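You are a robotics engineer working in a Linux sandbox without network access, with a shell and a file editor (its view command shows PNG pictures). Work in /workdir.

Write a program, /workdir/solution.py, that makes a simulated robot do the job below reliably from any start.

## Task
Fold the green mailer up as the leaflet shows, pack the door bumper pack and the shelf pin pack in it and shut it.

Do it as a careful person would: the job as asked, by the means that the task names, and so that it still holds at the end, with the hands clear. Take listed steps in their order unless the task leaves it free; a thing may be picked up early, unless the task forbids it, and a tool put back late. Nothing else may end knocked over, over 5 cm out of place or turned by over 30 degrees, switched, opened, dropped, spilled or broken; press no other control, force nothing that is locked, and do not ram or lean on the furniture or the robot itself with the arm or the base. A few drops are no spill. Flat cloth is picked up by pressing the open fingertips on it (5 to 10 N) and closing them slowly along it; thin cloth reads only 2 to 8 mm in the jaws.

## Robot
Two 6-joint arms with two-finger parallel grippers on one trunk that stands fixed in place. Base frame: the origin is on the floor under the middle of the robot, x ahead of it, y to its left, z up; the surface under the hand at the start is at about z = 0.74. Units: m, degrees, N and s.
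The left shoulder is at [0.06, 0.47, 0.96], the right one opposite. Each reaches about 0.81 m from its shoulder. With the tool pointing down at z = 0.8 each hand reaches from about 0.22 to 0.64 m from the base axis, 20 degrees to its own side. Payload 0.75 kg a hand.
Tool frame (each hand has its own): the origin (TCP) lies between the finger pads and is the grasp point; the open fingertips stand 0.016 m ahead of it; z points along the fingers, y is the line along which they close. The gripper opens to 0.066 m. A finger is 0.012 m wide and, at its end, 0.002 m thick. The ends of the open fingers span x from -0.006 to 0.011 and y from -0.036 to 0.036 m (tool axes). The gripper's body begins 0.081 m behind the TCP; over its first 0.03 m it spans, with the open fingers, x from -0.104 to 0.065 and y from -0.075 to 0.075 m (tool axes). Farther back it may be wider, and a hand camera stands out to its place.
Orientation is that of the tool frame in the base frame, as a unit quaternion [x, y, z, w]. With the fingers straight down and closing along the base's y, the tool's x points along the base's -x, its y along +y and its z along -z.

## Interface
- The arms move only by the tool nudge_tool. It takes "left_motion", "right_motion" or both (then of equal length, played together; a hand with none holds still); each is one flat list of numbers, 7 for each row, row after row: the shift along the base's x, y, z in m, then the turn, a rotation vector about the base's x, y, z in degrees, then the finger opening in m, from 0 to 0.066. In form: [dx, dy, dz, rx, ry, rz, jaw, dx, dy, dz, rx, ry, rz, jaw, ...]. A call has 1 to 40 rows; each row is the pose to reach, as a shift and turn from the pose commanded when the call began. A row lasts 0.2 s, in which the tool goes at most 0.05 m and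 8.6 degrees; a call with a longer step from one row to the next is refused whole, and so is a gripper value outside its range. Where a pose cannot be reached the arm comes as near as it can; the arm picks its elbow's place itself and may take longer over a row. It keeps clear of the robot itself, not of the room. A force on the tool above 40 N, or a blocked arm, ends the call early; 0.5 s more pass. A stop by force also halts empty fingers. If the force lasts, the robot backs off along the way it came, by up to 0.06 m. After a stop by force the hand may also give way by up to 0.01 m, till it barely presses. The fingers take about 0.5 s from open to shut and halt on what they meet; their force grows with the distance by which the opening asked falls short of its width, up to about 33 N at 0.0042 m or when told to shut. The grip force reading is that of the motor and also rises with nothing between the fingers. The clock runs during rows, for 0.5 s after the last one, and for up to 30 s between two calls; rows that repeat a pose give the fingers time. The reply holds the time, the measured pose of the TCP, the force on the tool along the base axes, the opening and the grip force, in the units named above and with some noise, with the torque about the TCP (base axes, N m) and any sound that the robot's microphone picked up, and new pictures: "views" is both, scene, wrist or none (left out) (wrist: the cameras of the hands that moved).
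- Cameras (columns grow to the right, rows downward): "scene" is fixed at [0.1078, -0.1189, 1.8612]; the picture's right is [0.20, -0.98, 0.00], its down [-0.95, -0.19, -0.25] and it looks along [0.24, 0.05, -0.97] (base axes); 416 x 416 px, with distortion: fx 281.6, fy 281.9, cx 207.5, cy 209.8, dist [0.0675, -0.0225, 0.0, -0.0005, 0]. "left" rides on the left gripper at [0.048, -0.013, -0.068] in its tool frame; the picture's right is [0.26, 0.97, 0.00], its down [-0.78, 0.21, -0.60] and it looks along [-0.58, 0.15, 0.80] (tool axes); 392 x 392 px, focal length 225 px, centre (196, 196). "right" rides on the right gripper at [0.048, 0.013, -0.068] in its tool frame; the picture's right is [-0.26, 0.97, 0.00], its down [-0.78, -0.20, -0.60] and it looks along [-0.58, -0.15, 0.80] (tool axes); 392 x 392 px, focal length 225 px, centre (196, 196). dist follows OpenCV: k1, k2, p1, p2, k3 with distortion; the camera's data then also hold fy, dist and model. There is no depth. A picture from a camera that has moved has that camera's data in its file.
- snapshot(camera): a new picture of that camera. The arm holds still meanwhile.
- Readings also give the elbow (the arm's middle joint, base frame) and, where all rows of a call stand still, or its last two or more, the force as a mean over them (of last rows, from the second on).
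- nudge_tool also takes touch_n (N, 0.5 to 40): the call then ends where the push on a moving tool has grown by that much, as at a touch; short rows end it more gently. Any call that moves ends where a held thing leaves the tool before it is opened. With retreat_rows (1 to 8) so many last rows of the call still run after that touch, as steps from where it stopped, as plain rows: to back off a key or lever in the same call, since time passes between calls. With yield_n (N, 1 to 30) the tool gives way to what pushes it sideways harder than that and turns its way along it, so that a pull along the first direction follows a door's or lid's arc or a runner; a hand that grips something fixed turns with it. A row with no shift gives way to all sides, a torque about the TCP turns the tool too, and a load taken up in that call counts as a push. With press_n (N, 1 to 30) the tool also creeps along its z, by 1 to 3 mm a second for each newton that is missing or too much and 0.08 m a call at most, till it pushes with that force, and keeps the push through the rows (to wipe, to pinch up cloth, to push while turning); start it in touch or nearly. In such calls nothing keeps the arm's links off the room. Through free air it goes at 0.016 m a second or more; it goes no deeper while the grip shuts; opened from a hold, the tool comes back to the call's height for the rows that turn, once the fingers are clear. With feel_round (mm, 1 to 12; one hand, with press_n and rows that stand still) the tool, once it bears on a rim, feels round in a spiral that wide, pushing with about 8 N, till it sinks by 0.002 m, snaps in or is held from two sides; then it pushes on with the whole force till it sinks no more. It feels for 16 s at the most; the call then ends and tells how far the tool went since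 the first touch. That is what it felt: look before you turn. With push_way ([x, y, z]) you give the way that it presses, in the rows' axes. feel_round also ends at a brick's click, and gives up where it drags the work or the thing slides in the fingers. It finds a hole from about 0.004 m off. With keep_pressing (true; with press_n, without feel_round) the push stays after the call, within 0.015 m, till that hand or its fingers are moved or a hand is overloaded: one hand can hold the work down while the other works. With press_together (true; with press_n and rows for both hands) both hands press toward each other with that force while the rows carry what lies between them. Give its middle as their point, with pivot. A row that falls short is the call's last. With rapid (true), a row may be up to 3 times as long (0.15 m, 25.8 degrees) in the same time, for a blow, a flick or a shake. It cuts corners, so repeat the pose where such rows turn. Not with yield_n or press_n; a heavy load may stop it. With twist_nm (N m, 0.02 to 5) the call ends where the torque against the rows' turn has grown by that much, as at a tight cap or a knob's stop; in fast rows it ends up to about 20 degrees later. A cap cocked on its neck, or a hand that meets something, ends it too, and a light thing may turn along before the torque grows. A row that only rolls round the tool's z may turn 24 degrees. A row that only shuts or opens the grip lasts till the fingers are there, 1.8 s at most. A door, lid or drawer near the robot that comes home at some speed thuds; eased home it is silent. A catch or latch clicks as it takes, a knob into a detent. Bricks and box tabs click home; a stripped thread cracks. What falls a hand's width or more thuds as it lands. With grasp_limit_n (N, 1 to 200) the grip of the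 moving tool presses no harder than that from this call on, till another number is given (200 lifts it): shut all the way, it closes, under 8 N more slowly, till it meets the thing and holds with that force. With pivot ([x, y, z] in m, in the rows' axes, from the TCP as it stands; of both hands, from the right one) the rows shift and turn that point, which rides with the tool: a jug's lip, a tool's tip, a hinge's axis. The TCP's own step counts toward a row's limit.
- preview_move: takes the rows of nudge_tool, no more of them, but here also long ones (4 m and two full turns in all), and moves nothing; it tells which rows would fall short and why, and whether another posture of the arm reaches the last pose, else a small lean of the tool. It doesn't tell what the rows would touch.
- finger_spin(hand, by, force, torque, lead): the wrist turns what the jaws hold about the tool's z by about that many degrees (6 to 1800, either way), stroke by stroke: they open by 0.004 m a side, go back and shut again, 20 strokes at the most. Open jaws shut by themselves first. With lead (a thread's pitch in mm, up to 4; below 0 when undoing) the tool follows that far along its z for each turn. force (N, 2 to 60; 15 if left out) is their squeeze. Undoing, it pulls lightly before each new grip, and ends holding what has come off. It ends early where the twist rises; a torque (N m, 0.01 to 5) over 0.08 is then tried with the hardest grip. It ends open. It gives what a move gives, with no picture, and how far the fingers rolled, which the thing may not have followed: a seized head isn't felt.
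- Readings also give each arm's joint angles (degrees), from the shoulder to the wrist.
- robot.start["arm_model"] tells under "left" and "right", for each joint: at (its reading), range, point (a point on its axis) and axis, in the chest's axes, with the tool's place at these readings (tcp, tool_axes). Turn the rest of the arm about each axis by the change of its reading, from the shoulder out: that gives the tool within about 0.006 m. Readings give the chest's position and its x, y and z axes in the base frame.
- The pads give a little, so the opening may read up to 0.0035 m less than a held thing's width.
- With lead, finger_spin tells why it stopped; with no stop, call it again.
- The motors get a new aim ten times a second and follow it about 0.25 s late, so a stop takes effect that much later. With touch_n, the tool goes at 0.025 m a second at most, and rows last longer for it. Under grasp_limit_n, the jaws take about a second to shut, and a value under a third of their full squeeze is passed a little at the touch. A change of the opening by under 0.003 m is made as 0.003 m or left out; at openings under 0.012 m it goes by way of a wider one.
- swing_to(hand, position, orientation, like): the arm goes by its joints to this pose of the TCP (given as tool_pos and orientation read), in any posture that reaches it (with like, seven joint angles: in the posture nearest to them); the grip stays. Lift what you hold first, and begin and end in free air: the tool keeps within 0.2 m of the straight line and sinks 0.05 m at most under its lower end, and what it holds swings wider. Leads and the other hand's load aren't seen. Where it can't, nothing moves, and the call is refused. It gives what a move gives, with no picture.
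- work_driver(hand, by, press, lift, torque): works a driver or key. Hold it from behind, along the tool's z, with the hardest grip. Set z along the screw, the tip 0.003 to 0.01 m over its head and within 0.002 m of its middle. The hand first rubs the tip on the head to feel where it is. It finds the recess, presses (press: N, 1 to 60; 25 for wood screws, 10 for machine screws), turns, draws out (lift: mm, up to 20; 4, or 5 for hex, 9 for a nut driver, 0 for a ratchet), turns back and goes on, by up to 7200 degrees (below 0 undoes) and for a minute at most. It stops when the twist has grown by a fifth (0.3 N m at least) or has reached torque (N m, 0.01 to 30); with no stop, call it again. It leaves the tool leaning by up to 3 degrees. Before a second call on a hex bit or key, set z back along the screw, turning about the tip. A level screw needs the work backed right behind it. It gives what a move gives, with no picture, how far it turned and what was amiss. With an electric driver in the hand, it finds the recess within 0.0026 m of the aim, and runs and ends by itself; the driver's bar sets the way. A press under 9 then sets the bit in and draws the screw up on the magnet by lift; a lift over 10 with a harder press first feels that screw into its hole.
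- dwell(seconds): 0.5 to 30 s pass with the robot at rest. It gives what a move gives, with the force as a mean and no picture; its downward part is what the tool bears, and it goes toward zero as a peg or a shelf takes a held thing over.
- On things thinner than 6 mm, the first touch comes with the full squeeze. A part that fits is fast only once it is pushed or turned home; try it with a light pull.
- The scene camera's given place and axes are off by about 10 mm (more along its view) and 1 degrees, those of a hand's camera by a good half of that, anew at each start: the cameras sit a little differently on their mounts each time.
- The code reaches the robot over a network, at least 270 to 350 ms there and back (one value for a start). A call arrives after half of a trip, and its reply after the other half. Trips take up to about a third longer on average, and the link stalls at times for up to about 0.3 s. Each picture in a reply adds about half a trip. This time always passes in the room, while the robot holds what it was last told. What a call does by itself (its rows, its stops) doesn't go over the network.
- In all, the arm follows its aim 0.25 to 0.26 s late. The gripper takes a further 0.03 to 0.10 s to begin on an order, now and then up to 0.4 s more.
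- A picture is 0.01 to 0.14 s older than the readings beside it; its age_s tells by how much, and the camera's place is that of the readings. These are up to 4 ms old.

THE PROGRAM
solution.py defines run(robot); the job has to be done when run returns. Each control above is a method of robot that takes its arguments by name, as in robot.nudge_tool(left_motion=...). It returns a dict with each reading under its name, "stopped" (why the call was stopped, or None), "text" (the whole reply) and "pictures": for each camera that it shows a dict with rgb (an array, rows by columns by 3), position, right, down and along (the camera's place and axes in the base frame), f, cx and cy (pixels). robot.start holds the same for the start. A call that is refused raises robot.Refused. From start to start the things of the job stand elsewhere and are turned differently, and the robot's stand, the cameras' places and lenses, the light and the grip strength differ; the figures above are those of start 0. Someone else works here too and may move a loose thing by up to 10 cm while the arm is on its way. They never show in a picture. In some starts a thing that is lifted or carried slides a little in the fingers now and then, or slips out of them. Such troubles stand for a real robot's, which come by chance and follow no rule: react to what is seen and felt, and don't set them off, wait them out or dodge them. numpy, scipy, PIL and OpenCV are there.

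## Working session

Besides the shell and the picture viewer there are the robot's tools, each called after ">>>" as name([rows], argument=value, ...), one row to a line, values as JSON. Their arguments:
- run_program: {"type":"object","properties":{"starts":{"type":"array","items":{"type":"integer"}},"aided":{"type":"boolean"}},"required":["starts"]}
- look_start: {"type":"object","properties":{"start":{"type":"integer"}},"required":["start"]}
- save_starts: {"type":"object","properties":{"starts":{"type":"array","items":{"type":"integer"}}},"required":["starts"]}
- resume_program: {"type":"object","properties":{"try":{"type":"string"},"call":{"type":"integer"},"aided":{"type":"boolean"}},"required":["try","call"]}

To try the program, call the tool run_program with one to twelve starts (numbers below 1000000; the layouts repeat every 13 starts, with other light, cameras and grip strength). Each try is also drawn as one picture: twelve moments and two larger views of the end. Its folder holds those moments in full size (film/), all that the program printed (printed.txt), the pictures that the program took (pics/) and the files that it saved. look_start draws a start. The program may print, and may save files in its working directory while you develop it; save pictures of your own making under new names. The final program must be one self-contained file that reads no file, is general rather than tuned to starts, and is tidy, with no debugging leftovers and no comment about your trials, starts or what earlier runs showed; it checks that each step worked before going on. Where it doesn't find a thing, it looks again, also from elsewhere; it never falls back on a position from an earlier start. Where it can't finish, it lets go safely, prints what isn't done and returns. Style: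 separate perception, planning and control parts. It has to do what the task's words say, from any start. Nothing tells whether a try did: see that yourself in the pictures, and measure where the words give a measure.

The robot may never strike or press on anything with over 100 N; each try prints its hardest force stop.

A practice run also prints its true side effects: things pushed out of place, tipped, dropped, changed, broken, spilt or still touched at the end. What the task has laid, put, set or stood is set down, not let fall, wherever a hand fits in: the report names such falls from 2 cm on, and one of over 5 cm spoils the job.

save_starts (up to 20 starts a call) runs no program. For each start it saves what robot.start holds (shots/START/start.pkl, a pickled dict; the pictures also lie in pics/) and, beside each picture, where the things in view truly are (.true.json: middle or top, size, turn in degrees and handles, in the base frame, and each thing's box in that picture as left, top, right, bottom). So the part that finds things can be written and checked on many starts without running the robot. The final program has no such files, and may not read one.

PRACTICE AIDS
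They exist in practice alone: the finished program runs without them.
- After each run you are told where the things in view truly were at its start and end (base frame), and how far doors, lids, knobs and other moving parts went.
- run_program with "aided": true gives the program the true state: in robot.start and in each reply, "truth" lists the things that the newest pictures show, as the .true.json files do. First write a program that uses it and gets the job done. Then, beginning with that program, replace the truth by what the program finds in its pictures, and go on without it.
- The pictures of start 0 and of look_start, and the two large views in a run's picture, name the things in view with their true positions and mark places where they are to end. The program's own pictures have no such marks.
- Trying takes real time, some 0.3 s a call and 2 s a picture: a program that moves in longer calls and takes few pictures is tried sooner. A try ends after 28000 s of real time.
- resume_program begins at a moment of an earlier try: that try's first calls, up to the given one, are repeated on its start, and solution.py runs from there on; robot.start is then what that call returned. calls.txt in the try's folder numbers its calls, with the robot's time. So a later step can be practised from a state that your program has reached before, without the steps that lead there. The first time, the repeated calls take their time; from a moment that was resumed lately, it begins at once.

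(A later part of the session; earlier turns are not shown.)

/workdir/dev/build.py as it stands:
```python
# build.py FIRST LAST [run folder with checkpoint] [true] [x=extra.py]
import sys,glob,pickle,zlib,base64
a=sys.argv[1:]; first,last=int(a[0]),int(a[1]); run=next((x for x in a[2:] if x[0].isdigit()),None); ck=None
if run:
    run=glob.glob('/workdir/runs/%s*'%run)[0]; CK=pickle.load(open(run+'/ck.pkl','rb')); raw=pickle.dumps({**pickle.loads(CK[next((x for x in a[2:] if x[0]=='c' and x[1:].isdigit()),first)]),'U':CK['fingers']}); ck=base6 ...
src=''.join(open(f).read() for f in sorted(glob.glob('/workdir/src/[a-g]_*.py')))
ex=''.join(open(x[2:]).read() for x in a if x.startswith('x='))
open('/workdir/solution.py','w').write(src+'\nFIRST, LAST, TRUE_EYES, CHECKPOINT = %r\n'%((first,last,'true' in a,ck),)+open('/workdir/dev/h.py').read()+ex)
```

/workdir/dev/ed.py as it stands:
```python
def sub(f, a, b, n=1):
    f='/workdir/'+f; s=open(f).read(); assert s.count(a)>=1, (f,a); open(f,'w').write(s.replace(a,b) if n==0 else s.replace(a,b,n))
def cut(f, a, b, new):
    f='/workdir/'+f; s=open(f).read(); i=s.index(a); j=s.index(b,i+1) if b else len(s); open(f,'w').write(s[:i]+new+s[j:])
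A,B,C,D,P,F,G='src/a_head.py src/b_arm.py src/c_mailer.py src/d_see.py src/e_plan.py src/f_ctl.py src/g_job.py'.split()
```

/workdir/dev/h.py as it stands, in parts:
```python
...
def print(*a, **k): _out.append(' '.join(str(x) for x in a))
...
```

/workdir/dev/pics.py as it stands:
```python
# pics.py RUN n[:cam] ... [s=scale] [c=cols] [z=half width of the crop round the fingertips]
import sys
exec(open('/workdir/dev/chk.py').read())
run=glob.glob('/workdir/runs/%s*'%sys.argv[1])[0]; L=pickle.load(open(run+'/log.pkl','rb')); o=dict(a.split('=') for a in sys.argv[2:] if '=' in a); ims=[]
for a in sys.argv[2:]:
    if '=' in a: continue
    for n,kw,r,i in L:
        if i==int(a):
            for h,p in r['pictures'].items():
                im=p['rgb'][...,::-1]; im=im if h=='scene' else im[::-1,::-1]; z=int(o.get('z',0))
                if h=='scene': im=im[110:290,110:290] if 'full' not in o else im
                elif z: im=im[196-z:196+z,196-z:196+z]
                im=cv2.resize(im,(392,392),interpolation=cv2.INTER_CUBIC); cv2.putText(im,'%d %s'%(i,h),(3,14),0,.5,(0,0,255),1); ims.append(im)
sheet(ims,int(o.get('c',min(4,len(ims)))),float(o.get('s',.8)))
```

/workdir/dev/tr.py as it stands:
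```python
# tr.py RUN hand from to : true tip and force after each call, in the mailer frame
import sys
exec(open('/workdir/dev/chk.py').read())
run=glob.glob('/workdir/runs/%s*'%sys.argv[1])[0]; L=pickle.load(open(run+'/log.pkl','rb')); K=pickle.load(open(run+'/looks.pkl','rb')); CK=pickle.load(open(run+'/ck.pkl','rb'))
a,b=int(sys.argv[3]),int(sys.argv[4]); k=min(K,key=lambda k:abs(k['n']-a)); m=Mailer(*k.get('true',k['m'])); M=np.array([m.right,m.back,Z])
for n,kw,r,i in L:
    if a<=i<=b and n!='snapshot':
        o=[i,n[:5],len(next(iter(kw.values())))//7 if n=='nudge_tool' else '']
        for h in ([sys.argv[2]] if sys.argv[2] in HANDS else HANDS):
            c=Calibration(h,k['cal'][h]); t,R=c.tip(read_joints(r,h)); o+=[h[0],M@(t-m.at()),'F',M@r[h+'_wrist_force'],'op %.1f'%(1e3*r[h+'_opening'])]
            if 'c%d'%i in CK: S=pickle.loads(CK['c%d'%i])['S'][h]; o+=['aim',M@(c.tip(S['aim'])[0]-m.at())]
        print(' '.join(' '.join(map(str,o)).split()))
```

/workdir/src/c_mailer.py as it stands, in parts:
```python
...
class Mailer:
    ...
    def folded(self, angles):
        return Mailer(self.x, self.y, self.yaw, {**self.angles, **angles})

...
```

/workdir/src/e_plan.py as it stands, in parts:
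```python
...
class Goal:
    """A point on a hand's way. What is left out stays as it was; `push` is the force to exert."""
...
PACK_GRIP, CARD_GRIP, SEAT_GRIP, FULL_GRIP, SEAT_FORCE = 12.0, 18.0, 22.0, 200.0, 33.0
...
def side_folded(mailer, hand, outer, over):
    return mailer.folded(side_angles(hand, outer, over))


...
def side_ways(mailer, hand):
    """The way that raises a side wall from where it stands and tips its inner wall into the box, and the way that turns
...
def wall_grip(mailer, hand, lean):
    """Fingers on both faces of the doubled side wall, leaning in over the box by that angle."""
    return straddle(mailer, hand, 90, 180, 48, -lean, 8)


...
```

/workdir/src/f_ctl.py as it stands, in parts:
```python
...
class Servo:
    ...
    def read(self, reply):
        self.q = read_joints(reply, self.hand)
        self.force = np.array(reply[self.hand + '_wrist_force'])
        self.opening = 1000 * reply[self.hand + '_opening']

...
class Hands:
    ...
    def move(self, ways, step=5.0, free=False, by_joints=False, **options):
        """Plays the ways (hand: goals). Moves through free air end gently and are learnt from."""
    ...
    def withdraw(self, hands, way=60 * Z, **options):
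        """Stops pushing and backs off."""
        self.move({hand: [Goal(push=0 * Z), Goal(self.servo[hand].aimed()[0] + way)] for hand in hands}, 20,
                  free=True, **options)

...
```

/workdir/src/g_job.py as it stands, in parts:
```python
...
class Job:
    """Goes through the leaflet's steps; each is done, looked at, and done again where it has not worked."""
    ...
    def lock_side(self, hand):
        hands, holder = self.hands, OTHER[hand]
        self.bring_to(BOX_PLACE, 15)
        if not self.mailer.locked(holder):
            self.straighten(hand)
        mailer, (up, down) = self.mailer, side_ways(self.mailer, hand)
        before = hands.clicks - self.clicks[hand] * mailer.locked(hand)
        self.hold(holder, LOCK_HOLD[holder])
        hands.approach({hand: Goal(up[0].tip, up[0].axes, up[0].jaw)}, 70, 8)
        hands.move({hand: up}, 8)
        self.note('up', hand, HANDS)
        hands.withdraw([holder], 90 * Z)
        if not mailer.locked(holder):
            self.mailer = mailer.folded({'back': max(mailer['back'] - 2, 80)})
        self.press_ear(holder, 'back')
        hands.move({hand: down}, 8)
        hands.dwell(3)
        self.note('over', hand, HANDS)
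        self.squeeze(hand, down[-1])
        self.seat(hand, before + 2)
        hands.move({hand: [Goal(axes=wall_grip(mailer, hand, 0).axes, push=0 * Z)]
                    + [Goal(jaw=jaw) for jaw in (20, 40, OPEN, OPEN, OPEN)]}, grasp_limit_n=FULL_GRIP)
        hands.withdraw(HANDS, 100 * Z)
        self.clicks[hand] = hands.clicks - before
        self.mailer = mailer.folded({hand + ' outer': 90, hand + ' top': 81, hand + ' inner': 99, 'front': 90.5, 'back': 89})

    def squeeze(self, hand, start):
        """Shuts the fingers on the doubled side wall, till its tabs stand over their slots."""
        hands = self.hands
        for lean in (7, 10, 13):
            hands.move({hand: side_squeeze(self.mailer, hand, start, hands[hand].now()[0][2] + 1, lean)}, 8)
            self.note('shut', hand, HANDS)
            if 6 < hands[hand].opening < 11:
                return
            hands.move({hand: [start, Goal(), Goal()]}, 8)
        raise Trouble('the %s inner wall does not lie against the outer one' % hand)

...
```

```bash
cd /workdir; python3 dev/pics.py 060_start51 298 299 303 304 309 310 c=3 s=0.8; python3 dev/tr.py 060_start51 right 296 302 | cut -c1-220; python3 dev/dry.py 4 | grep -i "lock_side" | cut -c1-250
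```

```text
296 nudge 10 r [106.8 4.6 13.9] F [-7.1 3.1 21.2] op 9.0
298 nudge 11 r [108.1 3.3 3.7] F [-6.5 3.3 24.8] op 8.7
300 nudge 14 r [107.1 6.5 12.5] F [-4.9 1.7 -2.3] op 65.5 aim [105.4 6.7 13.9]
301 nudge 9 r [106.5 7.4 113. ] F [ 0.4 -0.2 -2.4] op 65.5 aim [106.5 7.4 113. ]
302 nudge 29 r [159.4 14.7 271.4] F [-4.2 3.2 0.4] op 65.5
   170 side>lock_side hands.move({hand: up}, 8) :: r.tip/ri -1 r.fing/ri 2 r.carr/ri 6 r.rail/ri 8
   171 side>lock_side hands.move({hand: up}, 8) :: r.rail/ri 8
   176 side>lock_side>press_ear self.hands.move({hand: [ear_press(self.mailer, han :: l.tip/lbe -1 r.rail/ri 9
   177 side>lock_side hands.move({hand: down}, 8) :: l.tip/lbe -1
   178 side>lock_side>squeeze hands.move({hand: side_squeeze(self.mailer, hand,  :: l.tip/lbe -1 r.fing/rfe -1 r.fing/rbe 0 r.tip/rfe -1 r.tip/rbe -1 r.rail/ri 9
   179 side>lock_side>seat hands.move({hand: [Goal(push=-SEAT_FORCE * Z)] + [ :: l.tip/lbe -1 r.fing/rfe -1 r.tip/rbe -1 r.rail/ri 9
   180 side>lock_side>seat hands.move({hand: [Goal(spot, wall_grip(self.maile :: l.tip/lbe -1 r.fing/rfe -1 r.fing/rbe -1 r.tip/rfe -1 r.tip/rbe -1 r.rail/ri 3
   181 side>lock_side hands.move({hand: [Goal(axes=wall_grip(mailer, han :: l.tip/lbe -1 r.tip/rfe -1 r.tip/rbe -1 r.rail/ri 3 r.tip/ro -1
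   182 side>lock_side hands.withdraw(HANDS, 100 * Z) :: l.tip/lbe -1 r.tip/ro -1 r.rail/ri 9
   192 side>lock_side hands.move({hand: up}, 8) :: l.tip/li -1 l.fing/li 2 l.carr/li 6 l.rail/li 8
   193 side>lock_side hands.move({hand: up}, 8) :: l.rail/li 8
   199 side>lock_side>press_ear self.hands.move({hand: [ear_press(self.mailer, han :: l.rail/li 9 r.tip/ro 1 r.tip/rt -1 r.tip/ri 1 r.tip/rbe 2
   200 side>lock_side hands.move({hand: down}, 8) :: r.tip/rbe 2 r.tip/ro 1 r.tip/rt -1 r.tip/ri 1
   201 side>lock_side>squeeze hands.move({hand: side_squeeze(self.mailer, hand,  :: l.fing/lfe -1 l.fing/lbe -1 r.tip/rbe 2 r.tip/ro 1 r.tip/rt -1 r.tip/ri 1 l.tip/lfe -1 l.tip/lbe -1 l.rail/li 9
   202 side>lock_side>seat hands.move({hand: [Goal(push=-SEAT_FORCE * Z)] + [ :: l.tip/lfe -1 l.fing/lbe -1 l.rail/li 9 r.tip/rbe 2 r.tip/ro 1 r.tip/rt -1 r.tip/ri 1
   203 side>lock_side>seat hands.move({hand: [Goal(spot, wall_grip(self.maile :: l.fing/lfe -1 l.fing/lbe -1 r.tip/rbe 2 r.tip/ro 1 r.tip/rt -1 r.tip/ri 1 l.tip/lfe -1 l.tip/lbe -1 l.rail/li 3
   204 side>lock_side hands.move({hand: [Goal(axes=wall_grip(mailer, han :: l.tip/lfe -1 l.tip/lbe -1 l.rail/li 3 r.tip/rbe 2 r.tip/ro 1 r.tip/rt -1 r.tip/ri 1 l.fing/lbe -1 l.tip/lo -1
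   205 side>lock_side hands.withdraw(HANDS, 100 * Z) :: l.tip/lo -1 l.rail/li 9 r.tip/rbe 2 r.tip/ro 1 r.tip/rt -1 r.tip/ri 1
```

View /workdir/v/m.png

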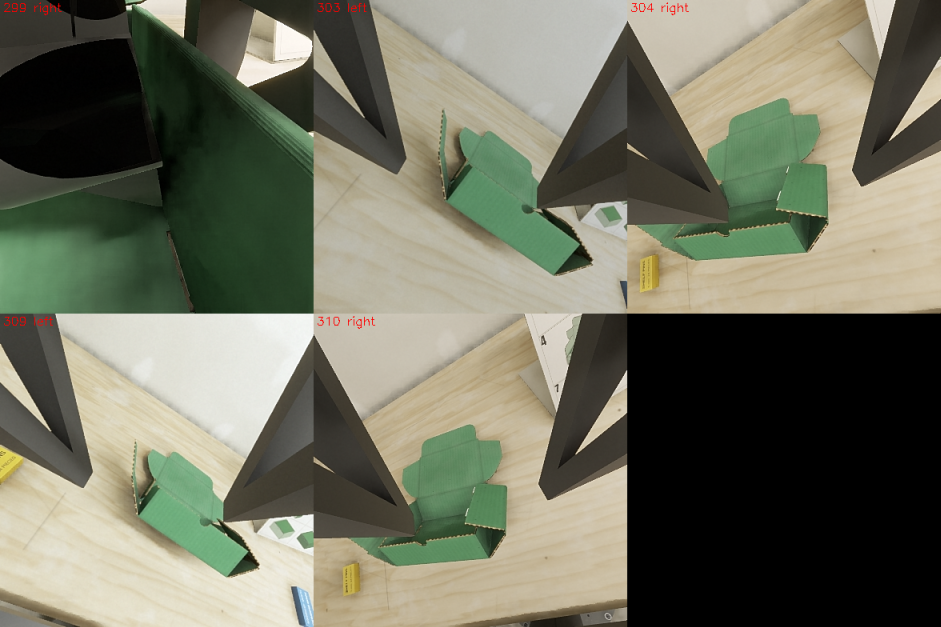

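```bash
cd /workdir; cat > /tmp/mf.py <<'EOF'
import re,glob,sys,collections,numpy as np
D=collections.defaultdict(list)
for pat in sys.argv[1:]:
  for f in sorted(glob.glob('/workdir/runs/%s*/out.txt'%pat)):
    st=0
    for l in open(f):
        m=re.match(r'== step (\d+)',l)
        if m: st=int(m[1])
        m=re.match(r'(\d+) S(\d) .*mf([\d.]+)',l)
        if m: D[st,int(m[2])].append((float(m[3]),f.split('/')[-2][4:]+':'+m[1]))
for k in sorted(D):
    v=sorted(D[k]); print(k,len(v),'med %.2f'%v[len(v)//2][0],[(a,b) for a,b in v[-3:]])
EOF
python3 /tmp/mf.py 060 054
```

```text
(0, 2) 14 med 0.04 [(0.05, 'start45:30'), (0.06, 'start24:30'), (0.09, 'start33:30')]
(1, 2) 26 med 0.04 [(0.06, 'start45:62'), (0.11, 'start33:60'), (0.12, 'start33:45')]
(2, 2) 22 med 0.03 [(0.05, 'start41:65'), (0.05, 'start43:70'), (0.05, 'start43:80')]
(3, 1) 32 med 0.01 [(0.01, 'start51:100'), (0.01, 'start51:88'), (0.01, 'start51:94')]
(3, 2) 14 med 0.03 [(0.06, 'start43:110'), (0.06, 'start44:95'), (0.07, 'start41:91')]
(4, 1) 28 med 0.01 [(0.01, 'start45:114'), (0.01, 'start51:128'), (0.01, 'start51:134')]
(4, 2) 28 med 0.03 [(0.06, 'start41:101'), (0.06, 'start43:160'), (0.07, 'start43:120')]
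(5, 2) 43 med 0.03 [(0.05, 'start43:170'), (0.05, 'start43:192'), (0.05, 'start43:214')]
(6, 1) 77 med 0.01 [(0.02, 'start27:248'), (0.02, 'start41:227'), (0.02, 'start41:233')]
(6, 2) 30 med 0.03 [(0.05, 'start43:238'), (0.05, 'start43:278'), (0.05, 'start44:245')]
(7, 2) 53 med 0.04 [(0.39, 'start51:307'), (0.4, 'start51:304'), (0.41, 'start51:304')]
(8, 2) 12 med 0.03 [(0.05, 'start44:412'), (0.06, 'start23:324'), (0.06, 'start43:345')]
(9, 2) 12 med 0.04 [(0.06, 'start41:336'), (0.06, 'start44:432'), (0.07, 'start43:365')]
(10, 2) 34 med 0.03 [(0.08, 'start23:417'), (0.08, 'start23:437'), (0.08, 'start43:402')]
(11, 2) 36 med 0.09 [(0.14, 'start43:451'), (0.15, 'start41:423'), (0.16, 'start23:486')]
(12, 2) 56 med 0.13 [(0.25, 'start23:529'), (0.25, 'start23:529'), (0.25, 'start41:449')]
```

```bash
cd /workdir; cat > /tmp/e2.py <<'EOF'
exec(open('/workdir/dev/ed.py').read())
cut(G, "        hands.move({hand: [Goal(axes=wall_grip(mailer, hand, 0).axes, push=0 * Z)]", "    def squeeze(", '''        hands.move({hand: [Goal(axes=wall_grip(mailer, hand, 0).axes, push=0 * Z)]
                    + [Goal(jaw=jaw) for jaw in (14, 20, 30, 30, 30, 30)]}, grasp_limit_n=FULL_GRIP)
        self.clicks[hand] = hands.clicks - before
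        self.mailer = mailer.folded({hand + ' outer': 90, hand + ' top': 81, hand + ' inner': 99, 'front': 90.5, 'back': 89})
        if self.clicks[hand] < 2:
            self.mailer = side_folded(mailer, hand, 52, 105)
            hands.move({hand: sum(side_ways(self.mailer, hand), [])[::-1]}, 12)
        hands.withdraw([hand], 100 * Z)
        hands.withdraw([holder], 90 * Z)

''')
EOF
python3 /tmp/e2.py; grep -n "clicks\|heard" dev/dry.py | cut -c1-200; python3 dev/build.py 0 12; python3 dev/dry.py 4 q=1| tail -4; cat > dev/e29.py <<'EOF'

_seat = Job.seat; _cnt = []
def _s2(s, hand, clicks):
    _seat(s, hand, clicks); _cnt.append(1)
    if len(_cnt) == 1: s.hands.clicks = 0
Job.seat = _s2
EOF
python3 dev/build.py 0 8 x=dev/e29.py; python3 dev/dry.py 4 | grep -i "lock_side\|Trouble\|dry" | cut -c1-200 | sed -n 9,22p
```

```text
75:        s.r['time']+=.2*len(m)+.9; s.r['text']=''; s.r['stopped']=None; s.r['heard']='click, click' if any(f.name=='seat' for f in __import__('traceback').extract_stack()) and 'grasp_limit_n' not i
   25 park_packs>pick_up>seek_pack>views_from  :: r/HULL -17
   41 place_blank>bring_to>drag  :: r/elbowHI 5
   126 ears>push_ears  :: r/HULL 10 r/elbow5 18
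dry 306 calls 1230 s
   182 side>lock_side hands.move({hand: sum(side_ways(self.mailer, hand) :: l.tip/lbe -1 r.fing/ri -1 r.tip/ri -1 r.fing/rt 1 r.tip/ro 0 r.tip/rt 0
   183 side>lock_side hands.move({hand: sum(side_ways(self.mailer, hand) :: l.tip/lbe -1
   194 side>lock_side hands.move({hand: up}, 8) :: r.tip/ro 0 r.tip/rt 0 r.tip/ri -1 r.fing/rt 1 r.fing/ri -1
   195 side>lock_side hands.withdraw([holder], 90 * Z) :: r.fing/ri -1
   199 side>lock_side>press_ear self.hands.move({hand: [ear_press(self.mailer, han :: l.tip/lbe -1 r.fing/ri -1
   201 side>lock_side>squeeze hands.move({hand: side_squeeze(self.mailer, hand,  :: l.tip/lbe -1 r.fing/rfe -1 r.fing/rbe 0 r.fing/ri -1 r.carr/ri 3 r.tip/rfe -1 r.tip/rbe -1
   202 side>lock_side>seat hands.move({hand: [Goal(push=-SEAT_FORCE * Z)] + [ :: l.tip/lbe -1 r.tip/rfe -1 r.tip/rbe -1 r.carr/ri 4
   203 side>lock_side>seat hands.move({hand: [Goal(spot, wall_grip(self.maile :: l.tip/lbe -1 r.fing/rfe -1 r.fing/rbe -1 r.carr/ri 3 r.tip/rfe -1 r.tip/rbe -1 r.fing/ri -1
   204 side>lock_side hands.move({hand: [Goal(axes=wall_grip(mailer, han :: l.tip/lbe -1 r.tip/rfe -1 r.tip/rbe -1 r.fing/ri -1 r.carr/ri 4 r.tip/ro -1
   205 side>lock_side hands.withdraw([hand], 100 * Z) :: l.tip/lbe -1
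   216 side>lock_side hands.move({hand: up}, 8) :: l.tip/li -1 l.fing/li 2 l.carr/li 6 l.rail/li 8
   217 side>lock_side hands.move({hand: up}, 8) :: l.rail/li 8
   223 side>lock_side>press_ear self.hands.move({hand: [ear_press(self.mailer, han :: l.rail/li 9 r.tip/ro 1 r.tip/rt -1 r.tip/ri 1 r.tip/rbe 2
   224 side>lock_side hands.move({hand: down}, 8) :: r.tip/rbe 2 r.tip/ro 1 r.tip/rt -1 r.tip/ri 1
```

```bash
cd /workdir; python3 dev/build.py 0 12
```

```text
(no output)
```

>>> run_program(starts=[51,52,53,54,55,56,57,58,59,60,61,62], aided=true)

```text
start 51: the program ran to its end; ended at 1531 s after 522 calls; force stops 1, the hardest at 40 N; side effects: none; picture: runs/061_start51/film.png
truly, at the start (base frame, m): green mailer middle [0.407, -0.004, 0.741], turned -32.0 degrees; door bumper pack middle [0.409, -0.289, 0.749], turned 160.0 degrees; green mailer inside top [0.409, 0.0, 0.743], turned -32.0 degrees; shelf pin pack middle [0.523, 0.384, 0.749], turned -52.0 degrees; green mailer left back ear middle [0.348, 0.144, 0.741], turned to 0.0 degrees (shut 90.0, open 0.0); green mailer left outer wall middle [0.293, 0.067, 0.741], turned to 0.0 degrees (shut 90.0, open 0.0); green mailer left wall top middle [0.263, 0.086, 0.741], turned to 0.0 degrees (shut 90.0, open 0.0); green mailer left inner wall middle [0.234, 0.104, 0.741], turned to 0.0 degrees (shut 90.0, open 0.0); green mailer front wall middle [0.357, -0.085, 0.741], turned to 0.0 degrees (shut 90.0, open 0.0); green mailer left front ear middle [0.248, -0.016, 0.741], turned to -0.0 degrees (shut 90.0, open 0.0); green mailer left lid wing middle [0.41, 0.219, 0.741], turned to 0.0 degrees (shut 90.0, open 0.0); green mailer back wall middle [0.458, 0.078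, 0.741], turned to -0.0 degrees (shut 90.0, open 0.0); green mailer lid middle [0.507, 0.157, 0.741], turned to 0.0 degrees (shut 90.0, open 0.0); green mailer right front ear middle [0.467, -0.152, 0.741], turned to -0.0 degrees (shut 90.0, open 0.0); green mailer tuck flap middle [0.555, 0.234, 0.741], turned to -0.0 degrees (shut 90.0, open 0.0); green mailer right outer wall middle [0.522, -0.075, 0.741], turned to 0.0 degrees (shut 90.0, open 0.0)
truly, at the end (base frame, m): green mailer middle [0.364, 0.104, 0.741], turned -90.0 degrees; door bumper pack middle [0.361, -0.374, 0.749], turned -179.0 degrees; green mailer inside top [0.368, 0.104, 0.743], turned -90.0 degrees; shelf pin pack middle [0.34, 0.452, 0.749], turned 0.0 degrees; green mailer right lid wing middle [0.479, -0.012, 0.852], turned to 0.1 degrees (shut 90.0, open 0.0); green mailer right inner wall middle [0.363, -0.008, 0.806], turned to 70.0 degrees (shut 90.0, open 0.0); green mailer right wall top middle [0.363, -0.038, 0.795], turned to 43.2 degrees (shut 90.0, open 0.0); green mailer left inner wall middle [0.365, 0.284, 0.807], turned to 0.9 degrees (shut 90.0, open 0.0); green mailer left wall top middle [0.365, 0.258, 0.784], turned to 0.8 degrees (shut 90.0, open 0.0); green mailer left front ear middle [0.329, 0.205, 0.772], turned to 88.3 degrees (shut 90.0, open 0.0); green mailer right back ear middle [0.404, 0.001, 0.776], turned to 85.1 degrees (shut 90.0, open 0.0); green mailer right outer wall middle [0.363, -0.019, 0.766], turned to 51.8 degrees (shut 90.0, open 0.0); green mailer left lid wing middle [0.478, 0.218, 0.854], turned to 8.2 degrees (shut 90.0, open 0.0); green mailer right front ear middle [0.327, 0.004, 0.772], turned to 89.5 degrees (shut 90.0, open 0.0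); green mailer left outer wall middle [0.365, 0.232, 0.762], turned to 39.6 degrees (shut 90.0, open 0.0); green mailer tuck flap middle [0.539, 0.103, 0.918], turned to -1.2 degrees (shut 90.0, open 0.0)
truly, parts that move: green mailer left back ear turns from 90 (shut) to 0 (open) degrees: 0 at the start, -28.5 to 149 on the way, 79.2 at the end; green mailer left outer wall turns from 90 (shut) to 0 (open) degrees: 0 at the start, 0 to 91.9 on the way, 39.6 at the end; green mailer left wall top turns from 90 (shut) to 0 (open) degrees: 0 at the start, -0.1 to 11.6 on the way, 0.8 at the end; green mailer left inner wall turns from 90 (shut) to 0 (open) degrees: 0 at the start, 0 to 9.3 on the way, 0.9 at the end; green mailer front wall turns from 90 (shut) to 0 (open) degrees: 0 at the start, 0 to 153.1 on the way, 88.9 at the end; green mailer left front ear turns from 90 (shut) to 0 (open) degrees: -0 at the start, -52.5 to 152.2 on the way, 88.3 at the end; green mailer left lid wing turns from 90 (shut) to 0 (open) degrees: 0 at the start, -1.6 to 44.6 on the way, 8.2 at the end; green mailer back wall turns from 90 (shut) to 0 (open) degrees: -0 at the start, -0 to 103 on the way, 80.6 at the end

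start 52: the program ran to its end; ended at 1638 s after 560 calls; force stops 0; side effects: none; picture: runs/061_start52/film.png
truly, at the start (base frame, m): green mailer middle [0.355, 0.027, 0.741], turned -66.0 degrees; door bumper pack middle [0.399, -0.295, 0.749], turned 178.0 degrees; green mailer inside top [0.359, 0.029, 0.743], turned -66.0 degrees; shelf pin pack middle [0.365, 0.353, 0.749], turned 111.0 degrees; green mailer right front ear middle [0.323, -0.129, 0.741], turned to -0.0 degrees (shut 90.0, open 0.0); green mailer right outer wall middle [0.411, -0.095, 0.741], turned to 0.0 degrees (shut 90.0, open 0.0); green mailer right wall top middle [0.425, -0.127, 0.741], turned to 0.0 degrees (shut 90.0, open 0.0); green mailer right inner wall middle [0.44, -0.158, 0.741], turned to 0.0 degrees (shut 90.0, open 0.0); green mailer front wall middle [0.269, -0.012, 0.741], turned to 0.0 degrees (shut 90.0, open 0.0); green mailer right back ear middle [0.494, -0.051, 0.741], turned to 0.0 degrees (shut 90.0, open 0.0); green mailer left outer wall middle [0.3, 0.15, 0.741], turned to 0.0 degrees (shut 90.0, open 0.0); green mailer left wall top middle [0.285, 0.182, 0.741], turned to 0.0 degrees (shut 90.0, open 0.0); green mailer left inner wall middle [0.271, 0.213, 0.741], turned to 0.0 degrees (shut 90.0, open 0.0); green mailer left back ear middle [0.388, 0.184, 0.741], turned to 0.0 degrees (shut 90.0, open 0.0); green mailer back wall middle [0.442, 0.067, 0.741], turned to -0.0 degrees (shut 90.0, open 0.0); green mailer left front ear middle [0.216, 0.106, 0.741], turned to -0.0 degrees (shut 90.0, open 0.0)
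truly, at the end (base frame, m): green mailer right wall top middle [0.366, -0.108, 0.805], turned to 80.7 degrees (shut 90.0, open 0.0); green mailer left wall top middle [0.36, 0.092, 0.805], turned to 80.6 degrees (shut 90.0, open 0.0); green mailer right lid wing middle [0.366, -0.099, 0.779], turned to 92.2 degrees (shut 90.0, open 0.0); green mailer left lid wing middle [0.36, 0.083, 0.779], turned to 90.9 degrees (shut 90.0, open 0.0); green mailer right outer wall middle [0.366, -0.112, 0.773], turned to 89.6 degrees (shut 90.0, open 0.0); green mailer right inner wall middle [0.366, -0.104, 0.775], turned to 98.6 degrees (shut 90.0, open 0.0); green mailer left outer wall middle [0.36, 0.095, 0.773], turned to 89.6 degrees (shut 90.0, open 0.0); green mailer left inner wall middle [0.36, 0.088, 0.775], turned to 98.7 degrees (shut 90.0, open 0.0); green mailer lid middle [0.363, -0.008, 0.802], turned to 91.1 degrees (shut 90.0, open 0.0); green mailer front wall middle [0.299, -0.01, 0.773], turned to 89.3 degrees (shut 90.0, open 0.0); green mailer tuck flap middle [0.302, -0.01, 0.772], turned to 88.5 degrees (shut 90.0, open 0.0); green mailer back wall middle [0.426, -0.006, 0.773], turned to 91.1 degrees (shut 90.0, open 0.0); mailer leaflet middle [0.645, -0.445, 0.873], turned -96.0 degrees
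truly, parts that move: green mailer right front ear turns from 90 (shut) to 0 (open) degrees: -0 at the start, -56.6 to 158.1 on the way, 89.6 at the end; green mailer right outer wall turns from 90 (shut) to 0 (open) degrees: 0 at the start, -0.3 to 91.2 on the way, 89.6 at the end; green mailer right wall top turns from 90 (shut) to 0 (open) degrees: 0 at the start, -0.2 to 87 on the way, 80.7 at the end; green mailer right inner wall turns from 90 (shut) to 0 (open) degrees: 0 at the start, 0 to 113 on the way, 98.6 at the end; green mailer front wall turns from 90 (shut) to 0 (open) degrees: 0 at the start, 0 to 154.2 on the way, 89.3 at the end; green mailer right back ear turns from 90 (shut) to 0 (open) degrees: 0 at the start, -43.3 to 152.9 on the way, 89.6 at the end; green mailer left outer wall turns from 90 (shut) to 0 (open) degrees: 0 at the start, 0 to 91.6 on the way, 89.6 at the end; green mailer left wall top turns from 90 (shut) to 0 (open) degrees: 0 at the start, -0.1 to 99.4 on the way, 80.6 at the end

start 53: the program ran to its end; ended at 1396 s after 450 calls; force stops 0; side effects: none; picture: runs/061_start53/film.png
truly, at the start (base frame, m): green mailer middle [0.271, 0.039, 0.741], turned -101.0 degrees; door bumper pack middle [0.37, -0.211, 0.749], turned 131.0 degrees; green mailer inside top [0.275, 0.039, 0.743], turned -101.0 degrees; shelf pin pack middle [0.575, 0.235, 0.749], turned -8.0 degrees; green mailer right lid wing middle [0.436, -0.11, 0.741], turned to 0.0 degrees (shut 90.0, open 0.0); green mailer right back ear middle [0.339, -0.105, 0.741], turned to 0.0 degrees (shut 90.0, open 0.0); green mailer left back ear middle [0.388, 0.148, 0.741], turned to 0.0 degrees (shut 90.0, open 0.0);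 green mailer left wall top middle [0.303, 0.206, 0.741], turned to 0.0 degrees (shut 90.0, open 0.0); green mailer left outer wall middle [0.296, 0.172, 0.741], turned to 0.0 degrees (shut 90.0, open 0.0); green mailer left inner wall middle [0.309, 0.24, 0.741], turned to 0.0 degrees (shut 90.0, open 0.0); green mailer left lid wing middle [0.48, 0.117, 0.741], turned to 0.0 degrees (shut 90.0, open 0.0); green mailer right wall top middle [0.239, -0.128, 0.741], turned to 0.0 degrees (shut 90.0, open 0.0); green mailer right outer wall middle [0.245, -0.093, 0.741], turned to 0.0 degrees (shut 90.0, open 0.0); green mailer right inner wall middle [0.232, -0.161, 0.741], turned to 0.0 degrees (shut 90.0, open 0.0); green mailer lid middle [0.457, 0.003, 0.741], turned to -0.0 degrees (shut 90.0, open 0.0); green mailer back wall middle [0.365, 0.021, 0.741], turned to -0.0 degrees (shut 90.0, open 0.0)
truly, at the end (base frame, m): green mailer middle [0.366, 0.079, 0.741], turned -89.0 degrees; door bumper pack middle [0.359, -0.378, 0.749], turned 180.0 degrees; green mailer inside top [0.37, 0.079, 0.743], turned -89.0 degrees; shelf pin pack middle [0.343, 0.445, 0.749], turned 180.0 degrees; green mailer right lid wing middle [0.481, -0.034, 0.852], turned to 0.1 degrees (shut 90.0, open 0.0); green mailer right inner wall middle [0.368, -0.033, 0.806], turned to 70.7 degrees (shut 90.0, open 0.0); green mailer left inner wall middle [0.363, 0.255, 0.81], turned to 15.2 degrees (shut 90.0, open 0.0); green mailer right wall top middle [0.369, -0.063, 0.795], turned to 42.3 degrees (shut 90.0, open 0.0); green mailer left wall top middle [0.363, 0.235, 0.782], turned to 1.3 degrees (shut 90.0, open 0.0); green mailer left front ear middle [0.328, 0.179, 0.772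], turned to 88.6 degrees (shut 90.0, open 0.0); green mailer left lid wing middle [0.474, 0.196, 0.855], turned to 8.6 degrees (shut 90.0, open 0.0); green mailer right back ear middle [0.407, -0.021, 0.775], turned to 88.8 degrees (shut 90.0, open 0.0); green mailer right outer wall middle [0.368, -0.044, 0.766], turned to 51.8 degrees (shut 90.0, open 0.0); green mailer tuck flap middle [0.538, 0.082, 0.919], turned to -1.2 degrees (shut 90.0, open 0.0); green mailer right front ear middle [0.332, -0.022, 0.772], turned to 89.6 degrees (shut 90.0, open 0.0); green mailer lid middle [0.478, 0.081, 0.851], turned to -33.9 degrees (shut 90.0, open 0.0)
truly, parts that move: green mailer right lid wing turns from 90 (shut) to 0 (open) degrees: 0 at the start, 0 to 0.1 on the way, 0.1 at the end; green mailer right back ear turns from 90 (shut) to 0 (open) degrees: 0 at the start, -38.7 to 151.8 on the way, 88.8 at the end; green mailer left back ear turns from 90 (shut) to 0 (open) degrees: 0 at the start, -38.7 to 150.8 on the way, 88.7 at the end; green mailer left wall top turns from 90 (shut) to 0 (open) degrees: 0 at the start, -0.1 to 7.7 on the way, 1.3 at the end; green mailer left outer wall turns from 90 (shut) to 0 (open) degrees: 0 at the start, 0 to 90.8 on the way, 37.9 at the end; green mailer left inner wall turns from 90 (shut) to 0 (open) degrees: 0 at the start, 0 to 25 on the way, 15.2 at the end; green mailer left lid wing turns from 90 (shut) to 0 (open) degrees: 0 at the start, -1.5 to 44.9 on the way, 8.6 at the end; green mailer right wall top turns from 90 (shut) to 0 (open) degrees: 0 at the start, -0.2 to 77.9 on the way, 42.3 at the end

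start 54: the program ran to its end; ended at 1440 s after 460 calls; force stops 0; side effects: none; picture: runs/061_start54/film.png
truly, at the start (base frame, m): green mailer middle [0.391, 0.169, 0.741], turned -59.0 degrees; door bumper pack middle [0.458, -0.232, 0.749], turned -157.0 degrees; green mailer inside top [0.394, 0.171, 0.743], turned -59.0 degrees; shelf pin pack middle [0.522, 0.496, 0.749], turned 164.0 degrees; green mailer left outer wall middle [0.32, 0.284, 0.741], turned to 0.0 degrees (shut 90.0, open 0.0); green mailer left wall top middle [0.302, 0.314, 0.741], turned to 0.0 degrees (shut 90.0, open 0.0); green mailer left inner wall middle [0.284, 0.343, 0.741], turned to 0.0 degrees (shut 90.0, open 0.0); green mailer left back ear middle [0.404, 0.328, 0.741], turned to 0.0 degrees (shut 90.0, open 0.0); green mailer left front ear middle [0.243, 0.23, 0.741], turned to -0.0 degrees (shut 90.0, open 0.0); green mailer right front ear middle [0.378, 0.01, 0.741], turned to -0.0 degrees (shut 90.0, open 0.0); green mailer front wall middle [0.31, 0.119, 0.741], turned to 0.0 degrees (shut 90.0, open 0.0); green mailer back wall middle [0.473, 0.219, 0.741], turned to -0.0 degrees (shut 90.0, open 0.0); green mailer left lid wing middle [0.493, 0.367, 0.741], turned to 0.0 degrees (shut 90.0, open 0.0); green mailer right outer wall middle [0.461, 0.054, 0.741], turned to 0.0 degrees (shut 90.0, open 0.0); green mailer right wall top middle [0.48, 0.024, 0.741], turned to 0.0 degrees (shut 90.0, open 0.0); green mailer lid middle [0.553, 0.268, 0.741], turned to -0.0 degrees (shut 90.0, open 0.0)
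truly, at the end (base frame, m): green mailer right wall top middle [0.362, -0.107, 0.805], turned to 81.4 degrees (shut 90.0, open 0.0); green mailer left wall top middle [0.344, 0.093, 0.805], turned to 80.6 degrees (shut 90.0, open 0.0); green mailer right lid wing middle [0.361, -0.098, 0.779], turned to 92.4 degrees (shut 90.0, open 0.0); green mailer left lid wing middle [0.345, 0.084, 0.779], turned to 91.6 degrees (shut 90.0, open 0.0); green mailer right outer wall middle [0.362, -0.11, 0.773], turned to 89.6 degrees (shut 90.0, open 0.0); green mailer right inner wall middle [0.362, -0.103, 0.775], turned to 97.9 degrees (shut 90.0, open 0.0); green mailer left outer wall middle [0.344, 0.096, 0.773], turned to 89.6 degrees (shut 90.0, open 0.0); green mailer left inner wall middle [0.344, 0.089, 0.775], turned to 98.7 degrees (shut 90.0, open 0.0); green mailer lid middle [0.353, -0.007, 0.802], turned to 91.1 degrees (shut 90.0, open 0.0); green mailer front wall middle [0.289, -0.013, 0.773], turned to 89.4 degrees (shut 90.0, open 0.0); green mailer tuck flap middle [0.292, -0.012, 0.772], turned to 88.4 degrees (shut 90.0, open 0.0); green mailer back wall middle [0.416, -0.001, 0.773], turned to 91.0 degrees (shut 90.0, open 0.0); mailer leaflet middle [0.683, -0.272, 0.873], turned -94.0 degrees
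truly, parts that move: green mailer left outer wall turns from 90 (shut) to 0 (open) degrees: 0 at the start, 0 to 90.9 on the way, 89.6 at the end; green mailer left wall top turns from 90 (shut) to 0 (open) degrees: 0 at the start, -0.5 to 98.3 on the way, 80.6 at the end; green mailer left inner wall turns from 90 (shut) to 0 (open) degrees: 0 at the start, 0 to 110.5 on the way, 98.7 at the end; green mailer left back ear turns from 90 (shut) to 0 (open) degrees: 0 at the start, -35.1 to 150.7 on the way, 89.6 at the end; green mailer left front ear turns from 90 (shut) to 0 (open) degrees: -0 at the start, -62.2 to 160.9 on the way, 89.6 at the end; green mailer right front ear turns from 90 (shut) to 0 (open) degrees: -0 at the start, -62.2 to 159.6 on the way, 94.3 at the end; green mailer front wall turns from 90 (shut) to 0 (open) degrees: 0 at the start, 0 to 156.1 on the way, 89.4 at the end; green mailer back wall turns from 90 (shut) to 0 (open) degrees: -0 at the start, -0 to 102.3 on the way, 91 at the end

start 55: the program ran to its end; ended at 1439 s after 464 calls; force stops 0; side effects: none; picture: runs/061_start55/film.png
truly, at the start (base frame, m): green mailer middle [0.32, -0.081, 0.741], turned -81.0 degrees; door bumper pack middle [0.381, -0.388, 0.749], turned 30.0 degrees; green mailer inside top [0.324, -0.081, 0.743], turned -81.0 degrees; shelf pin pack middle [0.485, 0.216, 0.749], turned -20.0 degrees; green mailer left outer wall middle [0.298, 0.052, 0.741], turned to 0.0 degrees (shut 90.0, open 0.0); green mailer left wall top middle [0.293, 0.086, 0.741], turned to 0.0 degrees (shut 90.0, open 0.0); green mailer left front ear middle [0.206, 0.031, 0.741], turned to -0.0 degrees (shut 90.0, open 0.0); green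 mailer left inner wall middle [0.287, 0.12, 0.741], turned to 0.0 degrees (shut 90.0, open 0.0); green mailer left back ear middle [0.392, 0.061, 0.741], turned to 0.0 degrees (shut 90.0, open 0.0); green mailer right inner wall middle [0.352, -0.283, 0.741], turned to 0.0 degrees (shut 90.0, open 0.0); green mailer front wall middle [0.226, -0.096, 0.741], turned to 0.0 degrees (shut 90.0, open 0.0); green mailer right wall top middle [0.347, -0.249, 0.741], turned to 0.0 degrees (shut 90.0, open 0.0); green mailer back wall middle [0.414, -0.066, 0.741], turned to -0.0 degrees (shut 90.0, open 0.0); green mailer right outer wall middle [0.341, -0.215, 0.741], turned to 0.0 degrees (shut 90.0, open 0.0); mailer leaflet middle [0.655, -0.468, 0.873], turned -79.0 degrees; green mailer right back ear middle [0.433, -0.193, 0.741], turned to 0.0 degrees (shut 90.0, open 0.0)
truly, at the end (base frame, m): green mailer right wall top middle [0.343, -0.103, 0.805], turned to 84.3 degrees (shut 90.0, open 0.0); green mailer left wall top middle [0.327, 0.097, 0.805], turned to 81.1 degrees (shut 90.0, open 0.0); green mailer right lid wing middle [0.343, -0.094, 0.779], turned to 92.1 degrees (shut 90.0, open 0.0); green mailer left lid wing middle [0.328, 0.088, 0.779], turned to 91.4 degrees (shut 90.0, open 0.0); green mailer right outer wall middle [0.344, -0.106, 0.773], turned to 89.6 degrees (shut 90.0, open 0.0); green mailer right inner wall middle [0.343, -0.099, 0.774], turned to 95.0 degrees (shut 90.0, open 0.0); green mailer left outer wall middle [0.327, 0.1, 0.773], turned to 89.6 degrees (shut 90.0, open 0.0); green mailer left inner wall middle [0.328, 0.093, 0.775], turned to 98.2 degrees (shut 90.0, open 0.0); green mailer lid middle [0.336, -0.003, 0.802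], turned to 91.0 degrees (shut 90.0, open 0.0); green mailer front wall middle [0.271, -0.008, 0.773], turned to 89.3 degrees (shut 90.0, open 0.0); green mailer tuck flap middle [0.274, -0.008, 0.772], turned to 88.6 degrees (shut 90.0, open 0.0); green mailer back wall middle [0.399, 0.002, 0.773], turned to 91.1 degrees (shut 90.0, open 0.0)
truly, parts that move: green mailer left outer wall turns from 90 (shut) to 0 (open) degrees: 0 at the start, 0 to 90.7 on the way, 89.6 at the end; green mailer left wall top turns from 90 (shut) to 0 (open) degrees: 0 at the start, -0.3 to 98.1 on the way, 81.1 at the end; green mailer left front ear turns from 90 (shut) to 0 (open) degrees: -0 at the start, -36.5 to 149.8 on the way, 89.6 at the end; green mailer left inner wall turns from 90 (shut) to 0 (open) degrees: 0 at the start, 0 to 114.3 on the way, 98.2 at the end; green mailer left back ear turns from 90 (shut) to 0 (open) degrees: 0 at the start, -47.5 to 155.2 on the way, 89.6 at the end; green mailer right inner wall turns from 90 (shut) to 0 (open) degrees: 0 at the start, 0 to 105.7 on the way, 95 at the end; green mailer front wall turns from 90 (shut) to 0 (open) degrees: 0 at the start, 0 to 148.9 on the way, 89.3 at the end; green mailer right wall top turns from 90 (shut) to 0 (open) degrees: 0 at the start, -0.3 to 98.5 on the way, 84.3 at the end

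start 56: the program ran to its end; ended at 1598 s after 533 calls; force stops 0; side effects: none; picture: runs/061_start56/film.png
truly, at the start (base frame, m): green mailer middle [0.334, 0.038, 0.741], turned -94.0 degrees; door bumper pack middle [0.454, -0.21, 0.749], turned 110.0 degrees; green mailer inside top [0.338, 0.038, 0.743], turned -94.0 degrees; shelf pin pack middle [0.48, 0.357, 0.749], turned -172.0 degrees; green mailer left inner wall middle [0.349, 0.241, 0.741], turned to 0.0 degrees (shut 90.0, open 0.0); green mailer left wall top middle [0.347, 0.207, 0.741], turned to 0.0 degrees (shut 90.0, open 0.0); green mailer left back ear middle [0.437, 0.159, 0.741], turned to 0.0 degrees (shut 90.0, open 0.0); green mailer left outer wall middle [0.344, 0.173, 0.741], turned to 0.0 degrees (shut 90.0, open 0.0); green mailer left lid wing middle [0.533, 0.139, 0.741], turned to 0.0 degrees (shut 90.0, open 0.0); green mailer right wall top middle [0.321, -0.131, 0.741], turned to 0.0 degrees (shut 90.0, open 0.0); green mailer right outer wall middle [0.323, -0.097, 0.741], turned to 0.0 degrees (shut 90.0, open 0.0); green mailer right inner wall middle [0.318, -0.166, 0.741], turned to 0.0 degrees (shut 90.0, open 0.0); green mailer left front ear middle [0.25, 0.173, 0.741], turned to -0.0 degrees (shut 90.0, open 0.0); green mailer right back ear middle [0.418, -0.098, 0.741], turned to 0.0 degrees (shut 90.0, open 0.0); green mailer right front ear middle [0.23, -0.083, 0.741], turned to -0.0 degrees (shut 90.0, open 0.0); green mailer back wall middle [0.429, 0.031, 0.741], turned to -0.0 degrees (shut 90.0, open 0.0)
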